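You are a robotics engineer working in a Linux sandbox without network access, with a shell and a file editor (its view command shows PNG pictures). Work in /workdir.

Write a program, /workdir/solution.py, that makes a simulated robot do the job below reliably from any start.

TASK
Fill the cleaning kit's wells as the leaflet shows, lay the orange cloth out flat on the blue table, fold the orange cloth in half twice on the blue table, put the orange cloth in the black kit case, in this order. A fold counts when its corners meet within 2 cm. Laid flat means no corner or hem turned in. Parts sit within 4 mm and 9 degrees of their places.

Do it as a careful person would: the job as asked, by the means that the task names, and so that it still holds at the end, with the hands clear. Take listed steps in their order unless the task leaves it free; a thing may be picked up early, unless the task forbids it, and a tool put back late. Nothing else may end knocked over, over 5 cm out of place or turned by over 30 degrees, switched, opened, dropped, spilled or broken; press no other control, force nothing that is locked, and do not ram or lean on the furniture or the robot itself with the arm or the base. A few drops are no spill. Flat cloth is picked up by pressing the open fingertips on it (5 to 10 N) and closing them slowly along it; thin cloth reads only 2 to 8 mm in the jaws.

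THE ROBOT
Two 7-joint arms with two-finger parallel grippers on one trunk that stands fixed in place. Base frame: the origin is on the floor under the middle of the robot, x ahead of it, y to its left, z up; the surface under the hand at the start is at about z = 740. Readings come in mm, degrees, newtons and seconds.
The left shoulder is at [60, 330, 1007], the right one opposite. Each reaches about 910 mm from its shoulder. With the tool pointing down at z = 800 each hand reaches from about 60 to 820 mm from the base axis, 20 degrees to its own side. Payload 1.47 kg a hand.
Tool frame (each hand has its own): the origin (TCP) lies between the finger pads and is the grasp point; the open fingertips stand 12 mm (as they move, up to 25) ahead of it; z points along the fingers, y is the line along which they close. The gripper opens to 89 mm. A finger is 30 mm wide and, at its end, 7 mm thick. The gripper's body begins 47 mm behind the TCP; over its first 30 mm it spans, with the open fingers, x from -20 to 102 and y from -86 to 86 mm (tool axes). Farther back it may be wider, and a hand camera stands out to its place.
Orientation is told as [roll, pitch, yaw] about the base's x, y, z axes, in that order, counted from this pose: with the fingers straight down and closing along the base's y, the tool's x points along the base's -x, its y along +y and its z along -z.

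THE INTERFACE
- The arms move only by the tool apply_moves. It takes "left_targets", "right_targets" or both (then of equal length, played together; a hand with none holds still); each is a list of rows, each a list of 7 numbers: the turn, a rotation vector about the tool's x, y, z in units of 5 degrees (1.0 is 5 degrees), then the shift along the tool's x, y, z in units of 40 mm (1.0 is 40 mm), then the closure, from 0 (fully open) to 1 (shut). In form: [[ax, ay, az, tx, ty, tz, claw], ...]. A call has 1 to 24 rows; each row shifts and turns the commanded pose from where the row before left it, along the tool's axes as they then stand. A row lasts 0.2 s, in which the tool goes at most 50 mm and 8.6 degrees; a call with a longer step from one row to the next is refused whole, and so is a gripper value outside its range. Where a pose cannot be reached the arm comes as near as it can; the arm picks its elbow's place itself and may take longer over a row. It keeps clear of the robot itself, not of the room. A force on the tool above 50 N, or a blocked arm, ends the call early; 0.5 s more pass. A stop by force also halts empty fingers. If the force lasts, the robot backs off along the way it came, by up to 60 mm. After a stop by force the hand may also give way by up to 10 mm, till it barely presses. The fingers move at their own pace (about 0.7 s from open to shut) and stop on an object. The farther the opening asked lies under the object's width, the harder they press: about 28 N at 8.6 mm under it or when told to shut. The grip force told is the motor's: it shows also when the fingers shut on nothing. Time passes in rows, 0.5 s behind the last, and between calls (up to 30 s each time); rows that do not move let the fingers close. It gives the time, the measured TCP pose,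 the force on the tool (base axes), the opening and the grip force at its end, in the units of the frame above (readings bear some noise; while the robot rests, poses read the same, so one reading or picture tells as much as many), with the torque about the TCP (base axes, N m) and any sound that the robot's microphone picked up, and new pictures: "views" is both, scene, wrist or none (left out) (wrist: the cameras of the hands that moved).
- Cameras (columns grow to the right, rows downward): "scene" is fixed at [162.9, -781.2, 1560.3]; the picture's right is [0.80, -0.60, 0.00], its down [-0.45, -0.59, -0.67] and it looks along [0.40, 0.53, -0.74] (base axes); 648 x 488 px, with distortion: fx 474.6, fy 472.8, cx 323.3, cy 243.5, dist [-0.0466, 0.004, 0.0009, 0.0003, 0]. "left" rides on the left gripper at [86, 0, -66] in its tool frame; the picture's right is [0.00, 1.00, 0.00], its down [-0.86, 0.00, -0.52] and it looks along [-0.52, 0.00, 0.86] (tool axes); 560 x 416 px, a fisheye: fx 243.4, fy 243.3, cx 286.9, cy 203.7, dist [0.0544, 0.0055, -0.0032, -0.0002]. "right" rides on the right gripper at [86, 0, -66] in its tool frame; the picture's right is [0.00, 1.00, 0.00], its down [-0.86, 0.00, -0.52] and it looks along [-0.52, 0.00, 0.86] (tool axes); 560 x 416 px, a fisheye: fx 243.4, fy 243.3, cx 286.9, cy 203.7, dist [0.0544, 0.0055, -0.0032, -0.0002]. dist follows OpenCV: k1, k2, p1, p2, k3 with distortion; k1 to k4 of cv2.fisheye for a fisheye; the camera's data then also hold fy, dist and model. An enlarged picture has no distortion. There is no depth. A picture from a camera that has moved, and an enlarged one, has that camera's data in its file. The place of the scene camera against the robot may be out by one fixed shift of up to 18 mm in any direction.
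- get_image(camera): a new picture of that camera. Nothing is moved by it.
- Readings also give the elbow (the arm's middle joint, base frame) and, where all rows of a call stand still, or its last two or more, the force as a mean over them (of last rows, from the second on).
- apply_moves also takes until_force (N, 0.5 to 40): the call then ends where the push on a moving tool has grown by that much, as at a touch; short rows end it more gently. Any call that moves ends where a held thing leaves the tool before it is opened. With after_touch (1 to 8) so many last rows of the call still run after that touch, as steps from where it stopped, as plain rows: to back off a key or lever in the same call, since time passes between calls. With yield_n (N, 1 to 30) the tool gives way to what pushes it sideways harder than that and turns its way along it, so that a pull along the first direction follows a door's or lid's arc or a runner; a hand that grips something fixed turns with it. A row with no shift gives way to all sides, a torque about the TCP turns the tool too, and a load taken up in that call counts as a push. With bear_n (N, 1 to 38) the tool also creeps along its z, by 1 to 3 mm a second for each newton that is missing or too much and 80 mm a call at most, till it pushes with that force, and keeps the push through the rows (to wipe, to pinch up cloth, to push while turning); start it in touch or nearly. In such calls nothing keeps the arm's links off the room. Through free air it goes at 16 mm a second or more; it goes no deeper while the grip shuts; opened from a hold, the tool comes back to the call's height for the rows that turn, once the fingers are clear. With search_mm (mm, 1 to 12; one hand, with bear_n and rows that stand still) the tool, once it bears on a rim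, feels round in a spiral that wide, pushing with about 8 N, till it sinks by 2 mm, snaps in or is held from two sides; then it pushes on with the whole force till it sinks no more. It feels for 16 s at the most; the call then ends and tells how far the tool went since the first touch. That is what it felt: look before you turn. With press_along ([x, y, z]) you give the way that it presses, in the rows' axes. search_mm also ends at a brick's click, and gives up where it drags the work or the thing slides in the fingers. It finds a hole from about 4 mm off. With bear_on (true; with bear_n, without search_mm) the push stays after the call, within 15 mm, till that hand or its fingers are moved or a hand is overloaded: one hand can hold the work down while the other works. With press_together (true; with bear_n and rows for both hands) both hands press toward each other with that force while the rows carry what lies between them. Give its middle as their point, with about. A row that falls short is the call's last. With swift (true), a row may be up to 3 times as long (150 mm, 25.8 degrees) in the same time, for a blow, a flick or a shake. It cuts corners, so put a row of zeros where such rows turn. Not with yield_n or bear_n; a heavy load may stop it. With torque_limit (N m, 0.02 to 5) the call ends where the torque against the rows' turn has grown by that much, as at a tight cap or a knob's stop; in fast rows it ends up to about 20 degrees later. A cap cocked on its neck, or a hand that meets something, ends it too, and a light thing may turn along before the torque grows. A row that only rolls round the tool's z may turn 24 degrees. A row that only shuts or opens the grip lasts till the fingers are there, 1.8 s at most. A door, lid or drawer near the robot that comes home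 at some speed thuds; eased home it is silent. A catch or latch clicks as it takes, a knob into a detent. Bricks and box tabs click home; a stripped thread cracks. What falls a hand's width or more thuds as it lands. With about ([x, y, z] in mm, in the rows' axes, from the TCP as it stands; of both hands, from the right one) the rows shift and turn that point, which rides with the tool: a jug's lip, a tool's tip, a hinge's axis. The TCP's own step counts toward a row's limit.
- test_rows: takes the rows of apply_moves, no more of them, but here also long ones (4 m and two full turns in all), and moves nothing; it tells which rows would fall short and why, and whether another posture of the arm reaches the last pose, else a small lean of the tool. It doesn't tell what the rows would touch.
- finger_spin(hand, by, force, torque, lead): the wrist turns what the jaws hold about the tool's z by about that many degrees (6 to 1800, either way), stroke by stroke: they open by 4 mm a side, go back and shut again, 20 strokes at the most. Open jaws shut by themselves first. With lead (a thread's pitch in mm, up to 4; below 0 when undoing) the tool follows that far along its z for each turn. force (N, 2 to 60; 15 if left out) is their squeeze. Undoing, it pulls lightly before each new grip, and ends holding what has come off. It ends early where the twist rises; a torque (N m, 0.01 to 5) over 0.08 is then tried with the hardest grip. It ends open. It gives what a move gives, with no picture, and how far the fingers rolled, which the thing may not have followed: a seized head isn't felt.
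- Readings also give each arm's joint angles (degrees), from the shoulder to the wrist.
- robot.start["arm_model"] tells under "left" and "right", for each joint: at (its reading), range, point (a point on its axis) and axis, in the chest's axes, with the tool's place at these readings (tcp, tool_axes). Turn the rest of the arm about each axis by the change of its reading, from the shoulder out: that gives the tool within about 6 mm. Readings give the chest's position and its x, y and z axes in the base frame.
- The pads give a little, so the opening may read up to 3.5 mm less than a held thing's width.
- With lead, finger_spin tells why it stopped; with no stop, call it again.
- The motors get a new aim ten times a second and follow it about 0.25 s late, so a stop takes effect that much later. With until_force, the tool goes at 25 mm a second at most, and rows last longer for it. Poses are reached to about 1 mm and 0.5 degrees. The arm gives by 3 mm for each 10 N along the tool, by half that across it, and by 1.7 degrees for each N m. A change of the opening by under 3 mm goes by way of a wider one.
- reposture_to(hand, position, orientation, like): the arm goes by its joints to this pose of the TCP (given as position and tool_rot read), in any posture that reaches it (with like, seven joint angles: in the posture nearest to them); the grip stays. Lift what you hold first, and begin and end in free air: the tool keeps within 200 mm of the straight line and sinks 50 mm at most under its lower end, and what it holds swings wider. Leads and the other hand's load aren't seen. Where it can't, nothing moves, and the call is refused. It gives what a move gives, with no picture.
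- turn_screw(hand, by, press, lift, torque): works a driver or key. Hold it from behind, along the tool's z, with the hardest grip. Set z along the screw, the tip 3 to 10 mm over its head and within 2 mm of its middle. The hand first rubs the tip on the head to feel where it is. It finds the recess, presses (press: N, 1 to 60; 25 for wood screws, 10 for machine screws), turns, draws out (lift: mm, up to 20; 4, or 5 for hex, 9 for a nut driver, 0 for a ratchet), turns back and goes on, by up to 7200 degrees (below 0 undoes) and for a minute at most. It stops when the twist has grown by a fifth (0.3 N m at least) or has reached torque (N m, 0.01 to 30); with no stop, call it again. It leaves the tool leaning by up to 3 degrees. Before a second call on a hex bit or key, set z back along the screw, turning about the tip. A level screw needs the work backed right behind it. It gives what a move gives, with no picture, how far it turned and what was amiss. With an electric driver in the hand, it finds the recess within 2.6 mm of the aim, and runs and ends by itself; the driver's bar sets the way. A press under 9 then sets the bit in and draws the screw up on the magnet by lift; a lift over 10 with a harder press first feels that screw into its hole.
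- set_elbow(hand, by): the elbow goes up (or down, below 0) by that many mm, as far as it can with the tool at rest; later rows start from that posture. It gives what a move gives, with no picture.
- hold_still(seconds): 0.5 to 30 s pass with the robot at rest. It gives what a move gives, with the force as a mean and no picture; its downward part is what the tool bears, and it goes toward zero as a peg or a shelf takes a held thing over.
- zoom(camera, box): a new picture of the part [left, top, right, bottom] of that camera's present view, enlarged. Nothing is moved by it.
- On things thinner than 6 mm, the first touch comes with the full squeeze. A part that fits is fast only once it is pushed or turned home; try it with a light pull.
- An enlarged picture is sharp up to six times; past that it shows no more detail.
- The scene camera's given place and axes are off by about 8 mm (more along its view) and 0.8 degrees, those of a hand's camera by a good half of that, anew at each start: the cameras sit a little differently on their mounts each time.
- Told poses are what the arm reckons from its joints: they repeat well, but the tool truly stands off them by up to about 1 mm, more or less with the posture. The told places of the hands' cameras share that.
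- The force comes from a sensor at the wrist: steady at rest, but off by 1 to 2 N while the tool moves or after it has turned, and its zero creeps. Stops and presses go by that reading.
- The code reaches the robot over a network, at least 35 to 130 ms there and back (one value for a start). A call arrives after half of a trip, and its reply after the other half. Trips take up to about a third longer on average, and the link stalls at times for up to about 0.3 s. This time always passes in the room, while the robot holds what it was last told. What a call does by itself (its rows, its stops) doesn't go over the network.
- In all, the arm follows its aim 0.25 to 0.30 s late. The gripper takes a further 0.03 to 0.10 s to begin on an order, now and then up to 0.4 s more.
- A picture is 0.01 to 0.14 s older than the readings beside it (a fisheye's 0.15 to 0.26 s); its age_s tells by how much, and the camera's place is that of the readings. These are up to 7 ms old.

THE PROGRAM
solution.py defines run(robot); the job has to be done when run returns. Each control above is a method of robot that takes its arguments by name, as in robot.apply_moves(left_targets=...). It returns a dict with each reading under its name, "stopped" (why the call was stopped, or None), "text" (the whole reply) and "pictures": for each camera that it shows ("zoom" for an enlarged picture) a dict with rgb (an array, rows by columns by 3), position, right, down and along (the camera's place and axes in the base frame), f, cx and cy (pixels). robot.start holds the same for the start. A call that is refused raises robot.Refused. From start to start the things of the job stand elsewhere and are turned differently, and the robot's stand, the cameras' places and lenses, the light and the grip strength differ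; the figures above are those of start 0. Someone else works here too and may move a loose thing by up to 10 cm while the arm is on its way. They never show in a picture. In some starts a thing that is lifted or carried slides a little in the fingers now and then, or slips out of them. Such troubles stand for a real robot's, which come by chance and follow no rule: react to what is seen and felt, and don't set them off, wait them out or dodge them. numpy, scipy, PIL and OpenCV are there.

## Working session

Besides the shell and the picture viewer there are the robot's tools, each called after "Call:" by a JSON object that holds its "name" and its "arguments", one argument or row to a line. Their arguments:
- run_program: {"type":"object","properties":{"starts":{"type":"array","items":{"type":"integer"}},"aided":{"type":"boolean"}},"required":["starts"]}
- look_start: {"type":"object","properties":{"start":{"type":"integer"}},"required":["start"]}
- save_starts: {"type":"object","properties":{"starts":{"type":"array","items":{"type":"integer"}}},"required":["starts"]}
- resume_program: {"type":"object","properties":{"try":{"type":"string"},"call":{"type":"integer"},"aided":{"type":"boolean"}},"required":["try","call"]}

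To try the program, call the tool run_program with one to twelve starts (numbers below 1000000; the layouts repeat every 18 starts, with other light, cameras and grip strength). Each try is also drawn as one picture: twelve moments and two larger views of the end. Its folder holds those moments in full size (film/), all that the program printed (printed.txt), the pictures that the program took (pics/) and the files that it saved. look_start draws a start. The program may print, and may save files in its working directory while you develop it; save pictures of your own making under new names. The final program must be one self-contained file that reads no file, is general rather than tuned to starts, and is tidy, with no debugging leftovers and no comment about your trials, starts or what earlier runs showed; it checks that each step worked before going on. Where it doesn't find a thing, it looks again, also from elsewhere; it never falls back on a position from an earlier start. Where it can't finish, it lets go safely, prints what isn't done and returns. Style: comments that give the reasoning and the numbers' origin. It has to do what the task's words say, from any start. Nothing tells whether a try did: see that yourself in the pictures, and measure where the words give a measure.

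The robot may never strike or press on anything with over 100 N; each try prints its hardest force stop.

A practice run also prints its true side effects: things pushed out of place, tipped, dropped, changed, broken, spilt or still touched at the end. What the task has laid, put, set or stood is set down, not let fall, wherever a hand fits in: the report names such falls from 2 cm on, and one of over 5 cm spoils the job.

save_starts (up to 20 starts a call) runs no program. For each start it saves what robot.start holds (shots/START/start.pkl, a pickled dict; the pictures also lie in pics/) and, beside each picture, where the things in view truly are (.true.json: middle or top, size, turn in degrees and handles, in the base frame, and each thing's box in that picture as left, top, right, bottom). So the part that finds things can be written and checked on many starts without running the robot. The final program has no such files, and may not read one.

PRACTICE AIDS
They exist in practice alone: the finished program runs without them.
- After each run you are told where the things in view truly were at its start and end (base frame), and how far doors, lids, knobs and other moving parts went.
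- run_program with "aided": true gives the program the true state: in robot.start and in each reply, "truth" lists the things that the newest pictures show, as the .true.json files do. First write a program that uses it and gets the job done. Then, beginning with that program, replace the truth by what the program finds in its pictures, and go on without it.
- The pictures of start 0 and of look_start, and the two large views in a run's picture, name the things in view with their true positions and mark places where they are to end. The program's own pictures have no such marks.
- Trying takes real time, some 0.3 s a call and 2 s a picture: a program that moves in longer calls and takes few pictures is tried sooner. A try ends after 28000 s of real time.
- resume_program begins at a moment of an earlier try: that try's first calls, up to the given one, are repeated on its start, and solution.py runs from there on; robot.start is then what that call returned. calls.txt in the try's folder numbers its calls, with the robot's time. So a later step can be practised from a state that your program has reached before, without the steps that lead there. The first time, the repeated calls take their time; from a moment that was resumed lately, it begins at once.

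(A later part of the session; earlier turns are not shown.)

View /workdir/pics/a.png

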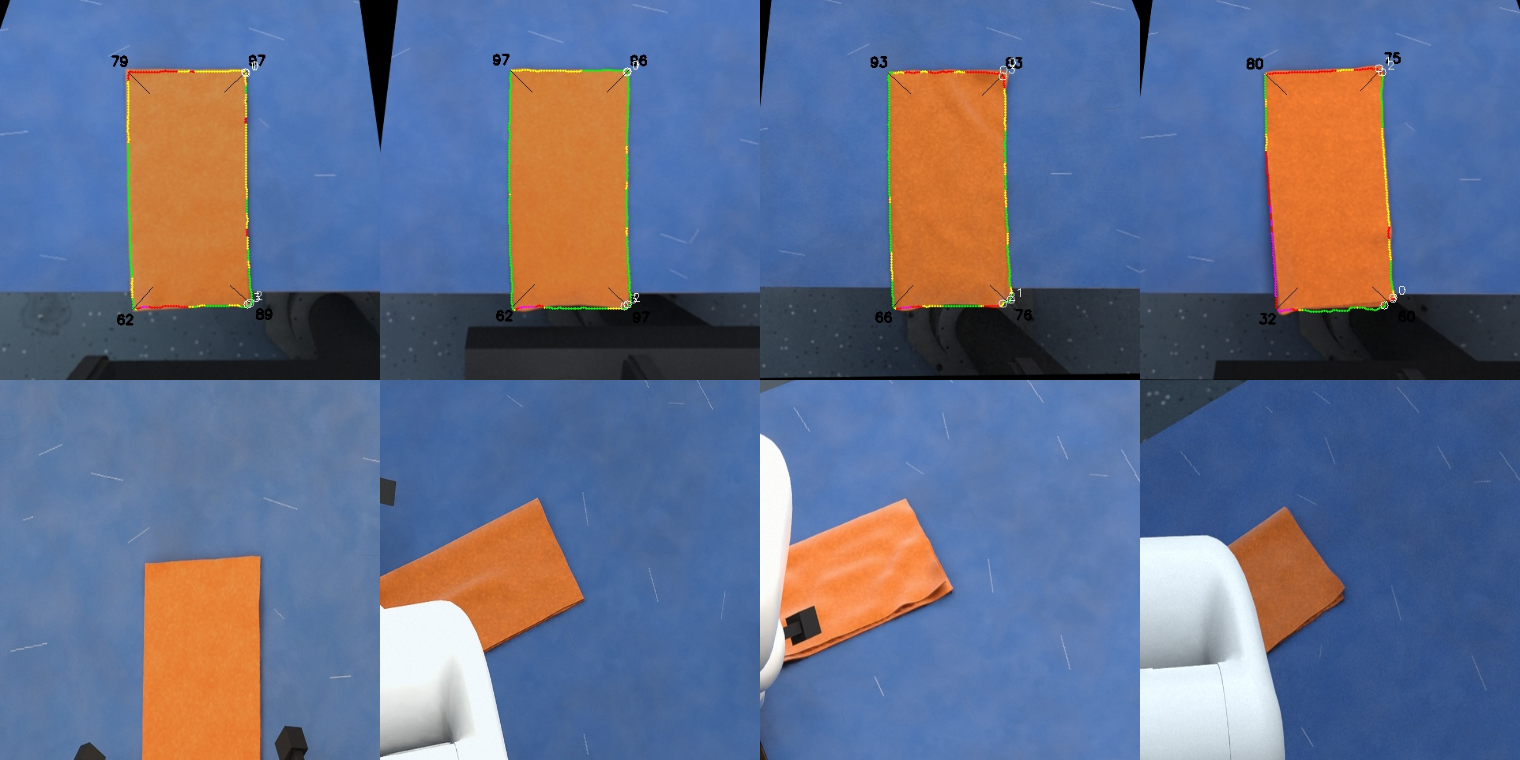

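```bash
cd /workdir && wc -l src/*.py && cat build.sh
```

```text
  276 src/p1_base.py
  213 src/p2_eyes.py
  378 src/p3_kit.py
  639 src/p4_cloth.py
   44 src/p5_run.py
 1550 total
#!/bin/bash
cd /workdir; cat src/p[1-5]_*.py > dev/sol.py
if [ "$1" = final ]; then cp dev/sol.py solution.py; else cat dev/sol.py $1 dev/shim.py > solution.py; fi
python3 -m py_compile solution.py; python3 -m pyflakes dev/sol.py 2>/dev/null; wc -l dev/sol.py
```

```bash
cd /workdir && cat src/p1_base.py src/p2_eyes.py
```

```text
"""Fill the cleaning kit, lay the orange cloth flat, fold it twice and put it in the case.

All seeing is done with the two wrist cameras, which are first calibrated on the grain of
the table. Lengths are in mm and angles in degrees, in the base frame.
"""
from collections import namedtuple
from contextlib import suppress
from itertools import combinations, permutations

import cv2
import numpy as np
from scipy.ndimage import gaussian_filter1d, map_coordinates
from scipy.optimize import least_squares
from scipy.spatial.transform import Rotation as Rot
from scipy.stats import siegelslopes

HANDS = ('left', 'right')
OTHER = {'left': 'right', 'right': 'left'}
SIDEWAYS = {'left': 1.0, 'right': -1.0}
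ABREAST = {'left': 270.0, 'right': 90.0}  # yaws that close along x, with the cameras facing apart
TABLE_Z = 740.0
MAX_GAP = 89.0
UP = np.array([0.0, 0.0, 1.0])
DOWN = np.diag([-1.0, 1.0, -1.0])  # the tool's axes at roll = pitch = yaw = 0
SHOULDER = {'left': np.array([60.0, 330.0, 1007.0]), 'right': np.array([60.0, -330.0, 1007.0])}


class Setback(Exception):
    """A step did not go as planned; the caller looks again or gives up."""


# ---------------------------------------------------------------------------- geometry

def norm(v):
    return np.linalg.norm(v, axis=-1)


def unit(v):
    v = np.asarray(v, float)
    return v / np.maximum(norm(v), 1e-9)[..., None]


def heading(v):
    return float(np.degrees(np.arctan2(v[1], v[0])))


def direction(angle):
    return np.stack([np.cos(np.radians(angle)), np.sin(np.radians(angle))], -1)


def left_of(v):
    return np.stack([-v[..., 1], v[..., 0]], -1)


def cross(a, b):
    return np.sum(left_of(a) * b, -1)


def turned(v, angle):
    return np.asarray(v, float) @ direction(np.array([angle, angle + 90.0]))


def wrap(angle, period=360.0):
    return (angle + period / 2) % period - period / 2


def at(xy, z):
    """The point or points xy at the height z."""
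    xy = np.asarray(xy, float)[..., :2]
    return np.concatenate([xy, np.full(xy.shape[:-1] + (1,), z)], -1)


def square(centre, half, z=TABLE_Z):
    return at([np.add(centre[:2], (i, j)) for i in (-half, 0, half) for j in (-half, 0, half)], z)


def pose(point, yaw, lean=(0.0, 0.0)):
    """A tool pose [x, y, z, yaw, lean x, lean y].

    The yaw is not wrapped, so that it also tells how the last joint is wound. The fingers
    close along the heading yaw + 90 and point off the vertical toward the lean.
    """
    return np.array([*point[:3], yaw, *lean], float)


def lean_matrix(lean):
    return Rot.from_rotvec([lean[1], -lean[0], 0.0], degrees=True).as_matrix()


def tool_axes(q):
    return lean_matrix(q[4:]) @ Rot.from_euler('z', q[3], degrees=True).as_matrix() @ DOWN


def tip_length(gap):
    """How far the fingertips stand ahead of the TCP, as measured by touching the table."""
    return float(np.interp(gap, [0, 15, 30, 50, 70, 89], [24.6, 25.2, 25.2, 22.9, 18.8, 12.3]))


def mid_yaw(hand, point):
    """The yaw at which the last joint is in the middle of its range of 175 either way."""
    return 180.0 + heading(point[:2] - SHOULDER[hand][:2])


def closing_along(hand, xy, way):
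    """Of the two yaws that close the jaws along that way, the one that winds the wrist less."""
    middle = mid_yaw(hand, xy)
    return middle + wrap(heading(way) + 90 - middle, 180)


def stretch(hand, q):
    """Shoulder to wrist. By the arm model the wrist lies 247 behind the TCP and 76 aside."""
    z = tool_axes(q)[:, 2]
    v = q[:3] - 247.0 * z - SHOULDER[hand]
    return float(np.hypot(v @ z, norm(v - (v @ z) * z) - 76.0))


def within_reach(hand, q):
    """The pose, leant away from the shoulder till the arm is 25 short of its full 649."""
    q = np.array(q, float)
    for _ in range(45):
        if stretch(hand, q) > 624.0:
            q[4:] += unit(q[:2] - SHOULDER[hand][:2])
    return q


def by_tips(hand, xy, height, yaw, lean=(0.0, 0.0), gap=0.0):
    """The pose within reach that puts the point between the fingertips at that height over xy."""
    tips = at(xy, TABLE_Z + height)
    q = pose(tips, yaw, lean)
    for _ in range(2):
        q = within_reach(hand, q)
        q[:3] = tips - tool_axes(q)[:, 2] * tip_length(gap)
    return q


# -------------------------------------------------------------------------------- arms

class Arms:
    """Moves the hands through poses in the base frame and keeps the newest readings."""

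    def __init__(self, robot):
        self.robot = robot
        self.state = dict(robot.hold_still(seconds=0.5))
        self.opening = {hand: self.gap(hand) for hand in HANDS}

    def gap(self, hand):
        return self.state[hand + '_finger_gap']

    def force(self, hand):
        return np.array(self.state[hand + '_ft_force'], float)

    def tcp(self, hand):
        return np.array(self.state[hand + '_position'], float)

    def tips(self, hand):
        return self.tcp(hand) + self.axes(hand)[:, 2] * tip_length(self.gap(hand))

    def axes(self, hand):
        return Rot.from_euler('xyz', self.state[hand + '_tool_rot'], degrees=True).as_matrix() @ DOWN

    def pose(self, hand):
        point, axes = self.tcp(hand), self.axes(hand)
        lean = unit(axes[:2, 2]) * np.degrees(np.arccos(np.clip(-axes[2, 2], -1, 1)))
        yaw = heading((lean_matrix(lean).T @ axes @ DOWN)[:, 0])
        last_joint = self.state[hand + '_joint angles'][6]
        wound = mid_yaw(hand, point) + (last_joint if hand == 'left' else -last_joint)
        return pose(point, wound + wrap(yaw - wound), lean)

    def rows(self, paths, step, turn, gaps):
        """Rows of at most `step` mm and `turn` degrees that keep the hands in time."""
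        dense = {hand: [self.pose(hand)] for hand in paths}
        for goals in zip(*(np.atleast_2d(path) for path in paths.values())):
            ways = [within_reach(hand, goal) - dense[hand][-1] for hand, goal in zip(paths, goals)]
            count = max(max(norm(w[:3]) / step, (abs(w[3]) + norm(w[4:])) / turn) for w in ways)
            shares = np.linspace(0, 1, max(int(np.ceil(count)), 1) + 1)[1:]
            for hand, way in zip(paths, ways):
                dense[hand] += list(dense[hand][-1] + np.outer(shares, way))
        rows = {hand: [] for hand in paths}
        for hand, poses in dense.items():
            openings = np.linspace(self.opening[hand], gaps.get(hand, self.opening[hand]), len(poses))
            for a, b, gap in zip(poses, poses[1:], openings[1:]):
                back = tool_axes(a).T
                spin = Rot.from_matrix(back @ tool_axes(b)).as_rotvec(degrees=True)
                rows[hand].append([*spin / 5, *back @ (b[:3] - a[:3]) / 40, self.claw(gap)])
        return rows

    @staticmethod
    def claw(gap):
        return np.clip(1 - gap / MAX_GAP, 0, 1)

    def play(self, rows, **options):
        """Send the rows, 24 to a call. Gives the reason if they were cut short."""
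        for first in range(0, len(next(iter(rows.values()))), 24):
            chunk = {hand: np.array(r[first:first + 24], float) for hand, r in rows.items()}
            targets = {hand + '_targets': r.tolist() for hand, r in chunk.items()}
            self.state.update(self.robot.apply_moves(**targets, **options))
            self.opening.update({hand: (1 - r[-1, 6]) * MAX_GAP for hand, r in chunk.items()})
            if self.state['stopped']:
                break
        return self.state['stopped']

    def feel(self, paths, step=45.0, turn=8.0, gaps=None, **options):
        """A move that may well be stopped, as by a touch."""
        return self.play(self.rows(paths, step, turn, gaps or {}), **options)

    def move(self, paths, **options):
        """A move that has to arrive."""
        stopped = self.feel(paths, **options)
        if stopped:
            raise Setback(stopped)
        for hand, path in paths.items():
            if norm(self.tcp(hand) - np.atleast_2d(path)[-1, :3]) > 12:
                raise Setback(f'the {hand} hand fell short of its goal')

    def shifted(self, hand, xy=(0.0, 0.0), z=0.0):
        return self.pose(hand) + [xy[0], xy[1], z, 0, 0, 0]

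    def grip(self, gaps, rows=1, **options):
        """Set the openings with the hands at rest."""
        ramps = {hand: np.linspace(self.opening[hand], gap, rows + 1)[1:] for hand, gap in gaps.items()}
        still = {hand: [[0] * 6 + [self.claw(g)] for g in ramp] for hand, ramp in ramps.items()}
        return self.play(still, **options)

    def bear(self, hands, force):
        """Creep out of free air till the fingers press with that force.

        Gives what to ask for to keep it up: the sensor's zero creeps by up to 3 N.
        """
        def pushes():
            return np.array([-self.axes(hand)[:, 2] @ self.force(hand) for hand in hands])

        free = pushes()
        asked = float(max(force + free.max(), 1))
        for _ in range(4):
            self.grip({hand: self.opening[hand] for hand in hands}, rows=8, bear_n=asked)
            if min(pushes() - free) > 0.7 * force:
                break
        return asked

    def travel(self, goals, height=TABLE_Z + 135, **options):
        """Up, across and down. At 135 the fingertips pass 20 over the tallest part."""
        paths = {}
        for hand, goal in goals.items():
            paths[hand] = np.array([self.pose(hand), goal, goal])
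            paths[hand][:2, 2] = np.maximum(paths[hand][:2, 2], height)
        self.move(paths, **options)

    def set_down(self, hand):
        """Lower whatever the hand still holds till it bears, and let go."""
        if self.opening[hand] < 1 < self.gap(hand):
            self.feel({hand: self.shifted(hand, z=TABLE_Z + 40 - self.tcp(hand)[2])}, step=5, until_force=5)
            self.grip({hand: self.gap(hand) + 30})

    def park(self, hand):
        """Take the hand out of the other one's way and view."""
        goal = pose([400, SIDEWAYS[hand] * 480 + 100, 1020], ABREAST[hand])
        if norm(self.tcp(hand) - goal[:3]) > 20:
            try:
                self.travel({hand: goal})
            except Setback:
                self.reposture(hand, goal)
            self.straighten(hand)

    def straighten(self, hand):
        """Over many moves the upper arm rolls, till the elbow hangs down to the table; undo that."""
        if abs(self.state[hand + '_joint angles'][2]) > 30:
            with suppress(self.robot.Refused):
                self.reposture(hand, self.pose(hand))

    def reposture(self, hand, q, like=None):
        """Go to a pose by the joints; by default in the plain elbow-up posture, which reaches the whole table."""
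        sign, middle = -SIDEWAYS[hand], mid_yaw(hand, q)
        like = like or [sign * (middle - 180), -10, 0, 120, 0, 70, sign * float(middle - q[3])]
        angles = Rot.from_matrix(tool_axes(q) @ DOWN).as_euler('xyz', degrees=True)
        self.state.update(self.robot.reposture_to(
            hand=hand, position=q[:3].tolist(), orientation=angles.tolist(), like=like))


# ----------------------------------------------------------------------------- cameras

TABLE_RGB = np.array([80.0, 115.0, 175.0])  # pictures are balanced so that the table has this colour
COLOURS = {  # ranges of hue, saturation and value in balanced pictures
    'table': ((205, 232), (0.32, 0.75), (0.42, 1.0)),
    'blue': ((205, 250), (0.32, 1.0), (0.35, 1.0)),
    'cap blue': ((223, 250), (0.55, 1.0), (0.35, 1.0)),
    'green': ((95, 178), (0.35, 1.0), (0.12, 1.0)),
    'amber': ((35, 60), (0.50, 1.0), (0.20, 1.0)),
    'orange': ((-25, 34), (0.20, 1.0), (0.10, 1.0)),
    'white': ((-60, 300), (0.0, 0.25), (0.55, 1.0)),
    'dark': ((-60, 300), (0.0, 0.30), (0.0, 0.52)),
}


def coloured(rgb, name):
    hsv = cv2.cvtColor(cv2.GaussianBlur(rgb, (0, 0), 0.8).astype(np.float32) / 255, cv2.COLOR_RGB2HSV)
    hsv[..., 0] = (hsv[..., 0] + 60) % 360 - 60
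    low, high = np.array(COLOURS[name], np.float32).T
    return np.all((hsv >= low) & (hsv <= high), -1)


def disc(radius):
    return cv2.getStructuringElement(cv2.MORPH_ELLIPSE, (2 * radius + 1,) * 2)


def camera_axes(pic):
    return np.array([pic['right'], pic['down'], pic['along']], float)


def project(pic, points):
    x, y, z = np.moveaxis((np.asarray(points, float) - pic['position']) @ camera_axes(pic).T, -1, 0)
    if pic.get('model') == 'fisheye':
        radius = np.maximum(np.hypot(x, y), 1e-9)
        angle = np.arctan2(radius, z)
        scale = angle * np.polyval([*pic['dist'][::-1], 1.0], angle ** 2) / radius
    else:
        scale = 1 / np.maximum(z, 1.0)
    return np.stack([pic['cx'] + pic['f'] * x * scale, pic['cy'] + pic.get('fy', pic['f']) * y * scale], -1)


def rays(pic, pixels):
    return unit(at((np.asarray(pixels) - [pic['cx'], pic['cy']]) / pic['f'], 1.0) @ camera_axes(pic))


def on_plane(pic, pixels, z):
    way = rays(pic, pixels)
    return pic['position'] + way * (z - pic['position'][2]) / way[..., 2:]


def remounted(pic, mount):
    """The picture with its camera shifted (mount[:3]) and turned (mount[3:]) in its own axes."""
    axes = camera_axes(pic)
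    right, down, along = Rot.from_rotvec(mount[3:], degrees=True).as_matrix().T @ axes
    return dict(pic, position=pic['position'] + mount[:3] @ axes, right=right, down=down, along=along)


class Grid:
    """A square patch of a level plane; rows run along x and columns along y."""

    def __init__(self, centre, half, cell=1.0):
        self.cell = cell
        self.origin = np.asarray(centre[:2], float) - half
        self.xy = self.point(np.moveaxis(np.indices((int(2 * half / cell) + 1,) * 2), 0, -1))

    def point(self, index):
        return self.origin + np.asarray(index) * self.cell

    def draw(self, pic, z=TABLE_Z, image=None):
        """The picture, or an image made from it, as it falls on the plane at height z."""
        pixels = project(pic, at(self.xy, z)).clip(-9, 9999).astype(np.float32)
        image = pic['rgb'] if image is None else image.astype(np.float32)
        return cv2.remap(image, pixels, None, cv2.INTER_LINEAR)

    def seen(self, pic, z=TABLE_Z):
        return self.draw(pic, z, np.ones(pic['rgb'].shape[:2])) > 0.99

    def share(self, pic, colour, z=TABLE_Z):
        return self.draw(pic, z, coloured(pic['rgb'], colour))

    def read(self, image, points):
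        index = np.moveaxis((np.asarray(points) - self.origin) / self.cell, -1, 0)
        return map_coordinates(image, index, order=1, mode='nearest')


def table_matches(first, second, grid):
    """Pixel pairs at which two pictures show the same patch of the bare table."""
    size, reach = 24, 26  # half a patch, and twice the shift that an ill-mounted camera causes
    bare, grain = [], []
    for pic in (first, second):
        mask = cv2.erode((cv2.blur(grid.share(pic, 'table'), (7, 7)) > 0.5).astype(np.float32), disc(6))
        rgb = np.log(grid.draw(pic) + np.float32(8))
        tint = rgb[..., 0] - rgb[..., 2]  # shows the mottling, but not the arms' shadows
        mean = cv2.GaussianBlur(tint * mask, (0, 0), 8) / (cv2.GaussianBlur(mask, (0, 0), 8) + 1e-6)
        grain.append((cv2.GaussianBlur(tint, (0, 0), 1) - mean) * mask)
        bare.append(mask)
    edge, pairs = size + reach, []
    for i in range(edge, len(grid.xy) - edge, size):
        for j in range(edge, len(grid.xy) - edge, size):
            patch = np.s_[i - size:i + size + 1, j - size:j + size + 1]
            if min(mask[patch].mean() for mask in bare) < 0.97:
                continue
            around = grain[1][i - edge:i + edge + 1, j - edge:j + edge + 1]
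            score = cv2.matchTemplate(around, grain[0][patch], cv2.TM_CCOEFF_NORMED)
            _, best, _, (col, row) = cv2.minMaxLoc(score)
            if best > 0.5 and 0 < min(row, col) and max(row, col) < 2 * reach:
                before, _, after = np.array([score[row - 1:row + 2, col], score[row, col - 1:col + 2]]).T
                peak = (row, col) + 0.5 * (after - before) / (2 * best - before - after + 1e-9)
                places = at(grid.point([(i, j), peak - reach + (i, j)]), TABLE_Z)
                pairs.append([project(first, places[0]), project(second, places[1])])
    return np.array(pairs).reshape(-1, 2, 2)


def mismatch(first, second, pairs):
    """How far apart the pairs fall on the table, scaled so that lower cameras gain nothing."""
    gaps = on_plane(first, pairs[:, 0], TABLE_Z) - on_plane(second, pairs[:, 1], TABLE_Z)
    return gaps[:, :2].ravel() * 900 / (first['position'][2] + second['position'][2] - 2 * TABLE_Z)


def robust_fit(misfit, start):
    rough = least_squares(misfit, start, loss='soft_l1', f_scale=0.5).x
    return least_squares(misfit, rough, loss='cauchy', f_scale=0.7).x


class Eyes:
    """Takes enlarged wrist pictures, corrected for the camera's mount and colour cast."""

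    def __init__(self, arms):
        self.arms = arms
        self.mount = {hand: np.zeros(6) for hand in HANDS}
        self.gain = {hand: np.ones(3) for hand in HANDS}
        self.lens = {'scene': arms.robot.get_image(camera='scene')['pictures']['scene']}  # a hand's in its tool frame
        for hand in HANDS:
            pic, axes = arms.robot.get_image(camera=hand)['pictures'][hand], arms.axes(hand)
            right, down, along = camera_axes(pic) @ axes
            place = (pic['position'] - arms.tcp(hand)) @ axes
            self.lens[hand] = dict(pic, position=place, right=right, down=down, along=along)

    def zoom(self, camera, points):
        """A picture that just holds these points, given in the frame that the camera is fixed in."""
        lens = self.lens[camera]
        pixels = project(lens, points)
        size = np.array(lens['rgb'].shape[1::-1])
        low = np.clip(pixels.min(0), 0, size - 20)
        box = [int(v) for v in (*low, *np.clip(pixels.max(0), low + 20, size))]
        return self.arms.robot.zoom(camera=camera, box=box)['pictures']['zoom']

    def shot(self, hand, points):
        return self.corrected(hand, self.zoom(hand, (points - self.arms.tcp(hand)) @ self.arms.axes(hand)))

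    def corrected(self, hand, pic):
        rgb = np.clip(pic['rgb'] * self.gain[hand], 0, 255).astype(np.uint8)
        return remounted(dict(pic, rgb=rgb), self.mount[hand])

    def over(self, hand, xy, height, yaw=180.0, tilt=13.0):
        """The pose that puts the camera at that height over xy.

        The fingers hide the lower part of the view; a tilt of 13 centres the rest on xy.
        """
        q = pose(at(xy, TABLE_Z + height), yaw, -tilt * direction(yaw))
        q[:3] -= tool_axes(q) @ self.lens[hand]['position']
        return q

    def stations(self, hand, xy, height, spread):
        """Three poses in a triangle over xy, so that height shows as parallax in any direction."""
        apex = -1.4 if xy[0] > 450 else 1.4  # on the side where the arm has room
        poses = [self.over(hand, xy + spread * np.array([ahead, aside]), height, tilt=13 - 10 * ahead)
                 for ahead, aside in ((0, -1), (apex, 0), (0, 1))]
        return poses if self.arms.tcp(hand)[1] < xy[1] else poses[::-1]

    def views(self, hand, xy, half, height=450.0):
        pics = []
        for q in self.stations(hand, np.asarray(xy[:2], float), height, 0.27 * height):
            with suppress(Setback):  # a picture from as far as the hand got will do
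                self.arms.travel({hand: q}, gaps={hand: MAX_GAP})
            if not pics:
                self.arms.straighten(hand)
            pics.append(self.shot(hand, square(xy, half)))
        return pics

    def calibrate(self):
        """Find the mount errors that make four views of the table agree. Gives the views."""
        centre = {'left': np.array([520.0, 260.0]), 'right': np.array([540.0, -200.0])}
        pics = {hand: [] for hand in HANDS}
        for aside, turn, height in ((0, -90, 450), (-120, 0, 450), (120, 0, 450), (0, 90, 340)):
            goals = {hand: self.over(hand, centre[hand] + (0, aside), height, 180 + sign * turn)
                     for hand, sign in zip(HANDS, (1, -1))}
            if not pics['left']:
                for hand in HANDS:
                    self.arms.reposture(hand, goals[hand])
            self.arms.move(goals, gaps=dict.fromkeys(HANDS, MAX_GAP))
            for hand in HANDS:
                pics[hand].append(self.shot(hand, square(centre[hand], 0.7 * height)))
        for hand in HANDS:
            table = np.concatenate([pic['rgb'][coloured(pic['rgb'], 'table')] for pic in pics[hand]])
            if len(table) < 10000:
                raise Setback('the blue table is not in view')
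            self.gain[hand] = TABLE_RGB / np.median(table, 0)
            self.mount[hand] = self.best_mount(pics[hand], Grid(centre[hand], 280))
        return {hand: [self.corrected(hand, pic) for pic in pics[hand]] for hand in HANDS}

    @staticmethod
    def best_mount(pics, grid):
        matches = [(a, b, table_matches(a, b, grid)) for a, b in combinations(pics, 2)]

        def misfit(mount):
            gaps = [mismatch(remounted(a, mount), remounted(b, mount), pairs) for a, b, pairs in matches]
            # The mounts are said to be off by some 5 mm and half a degree.
            return np.concatenate(gaps + [mount / [10, 10, 10, 1, 1, 1]])

        return robust_fit(misfit, np.zeros(6))
```

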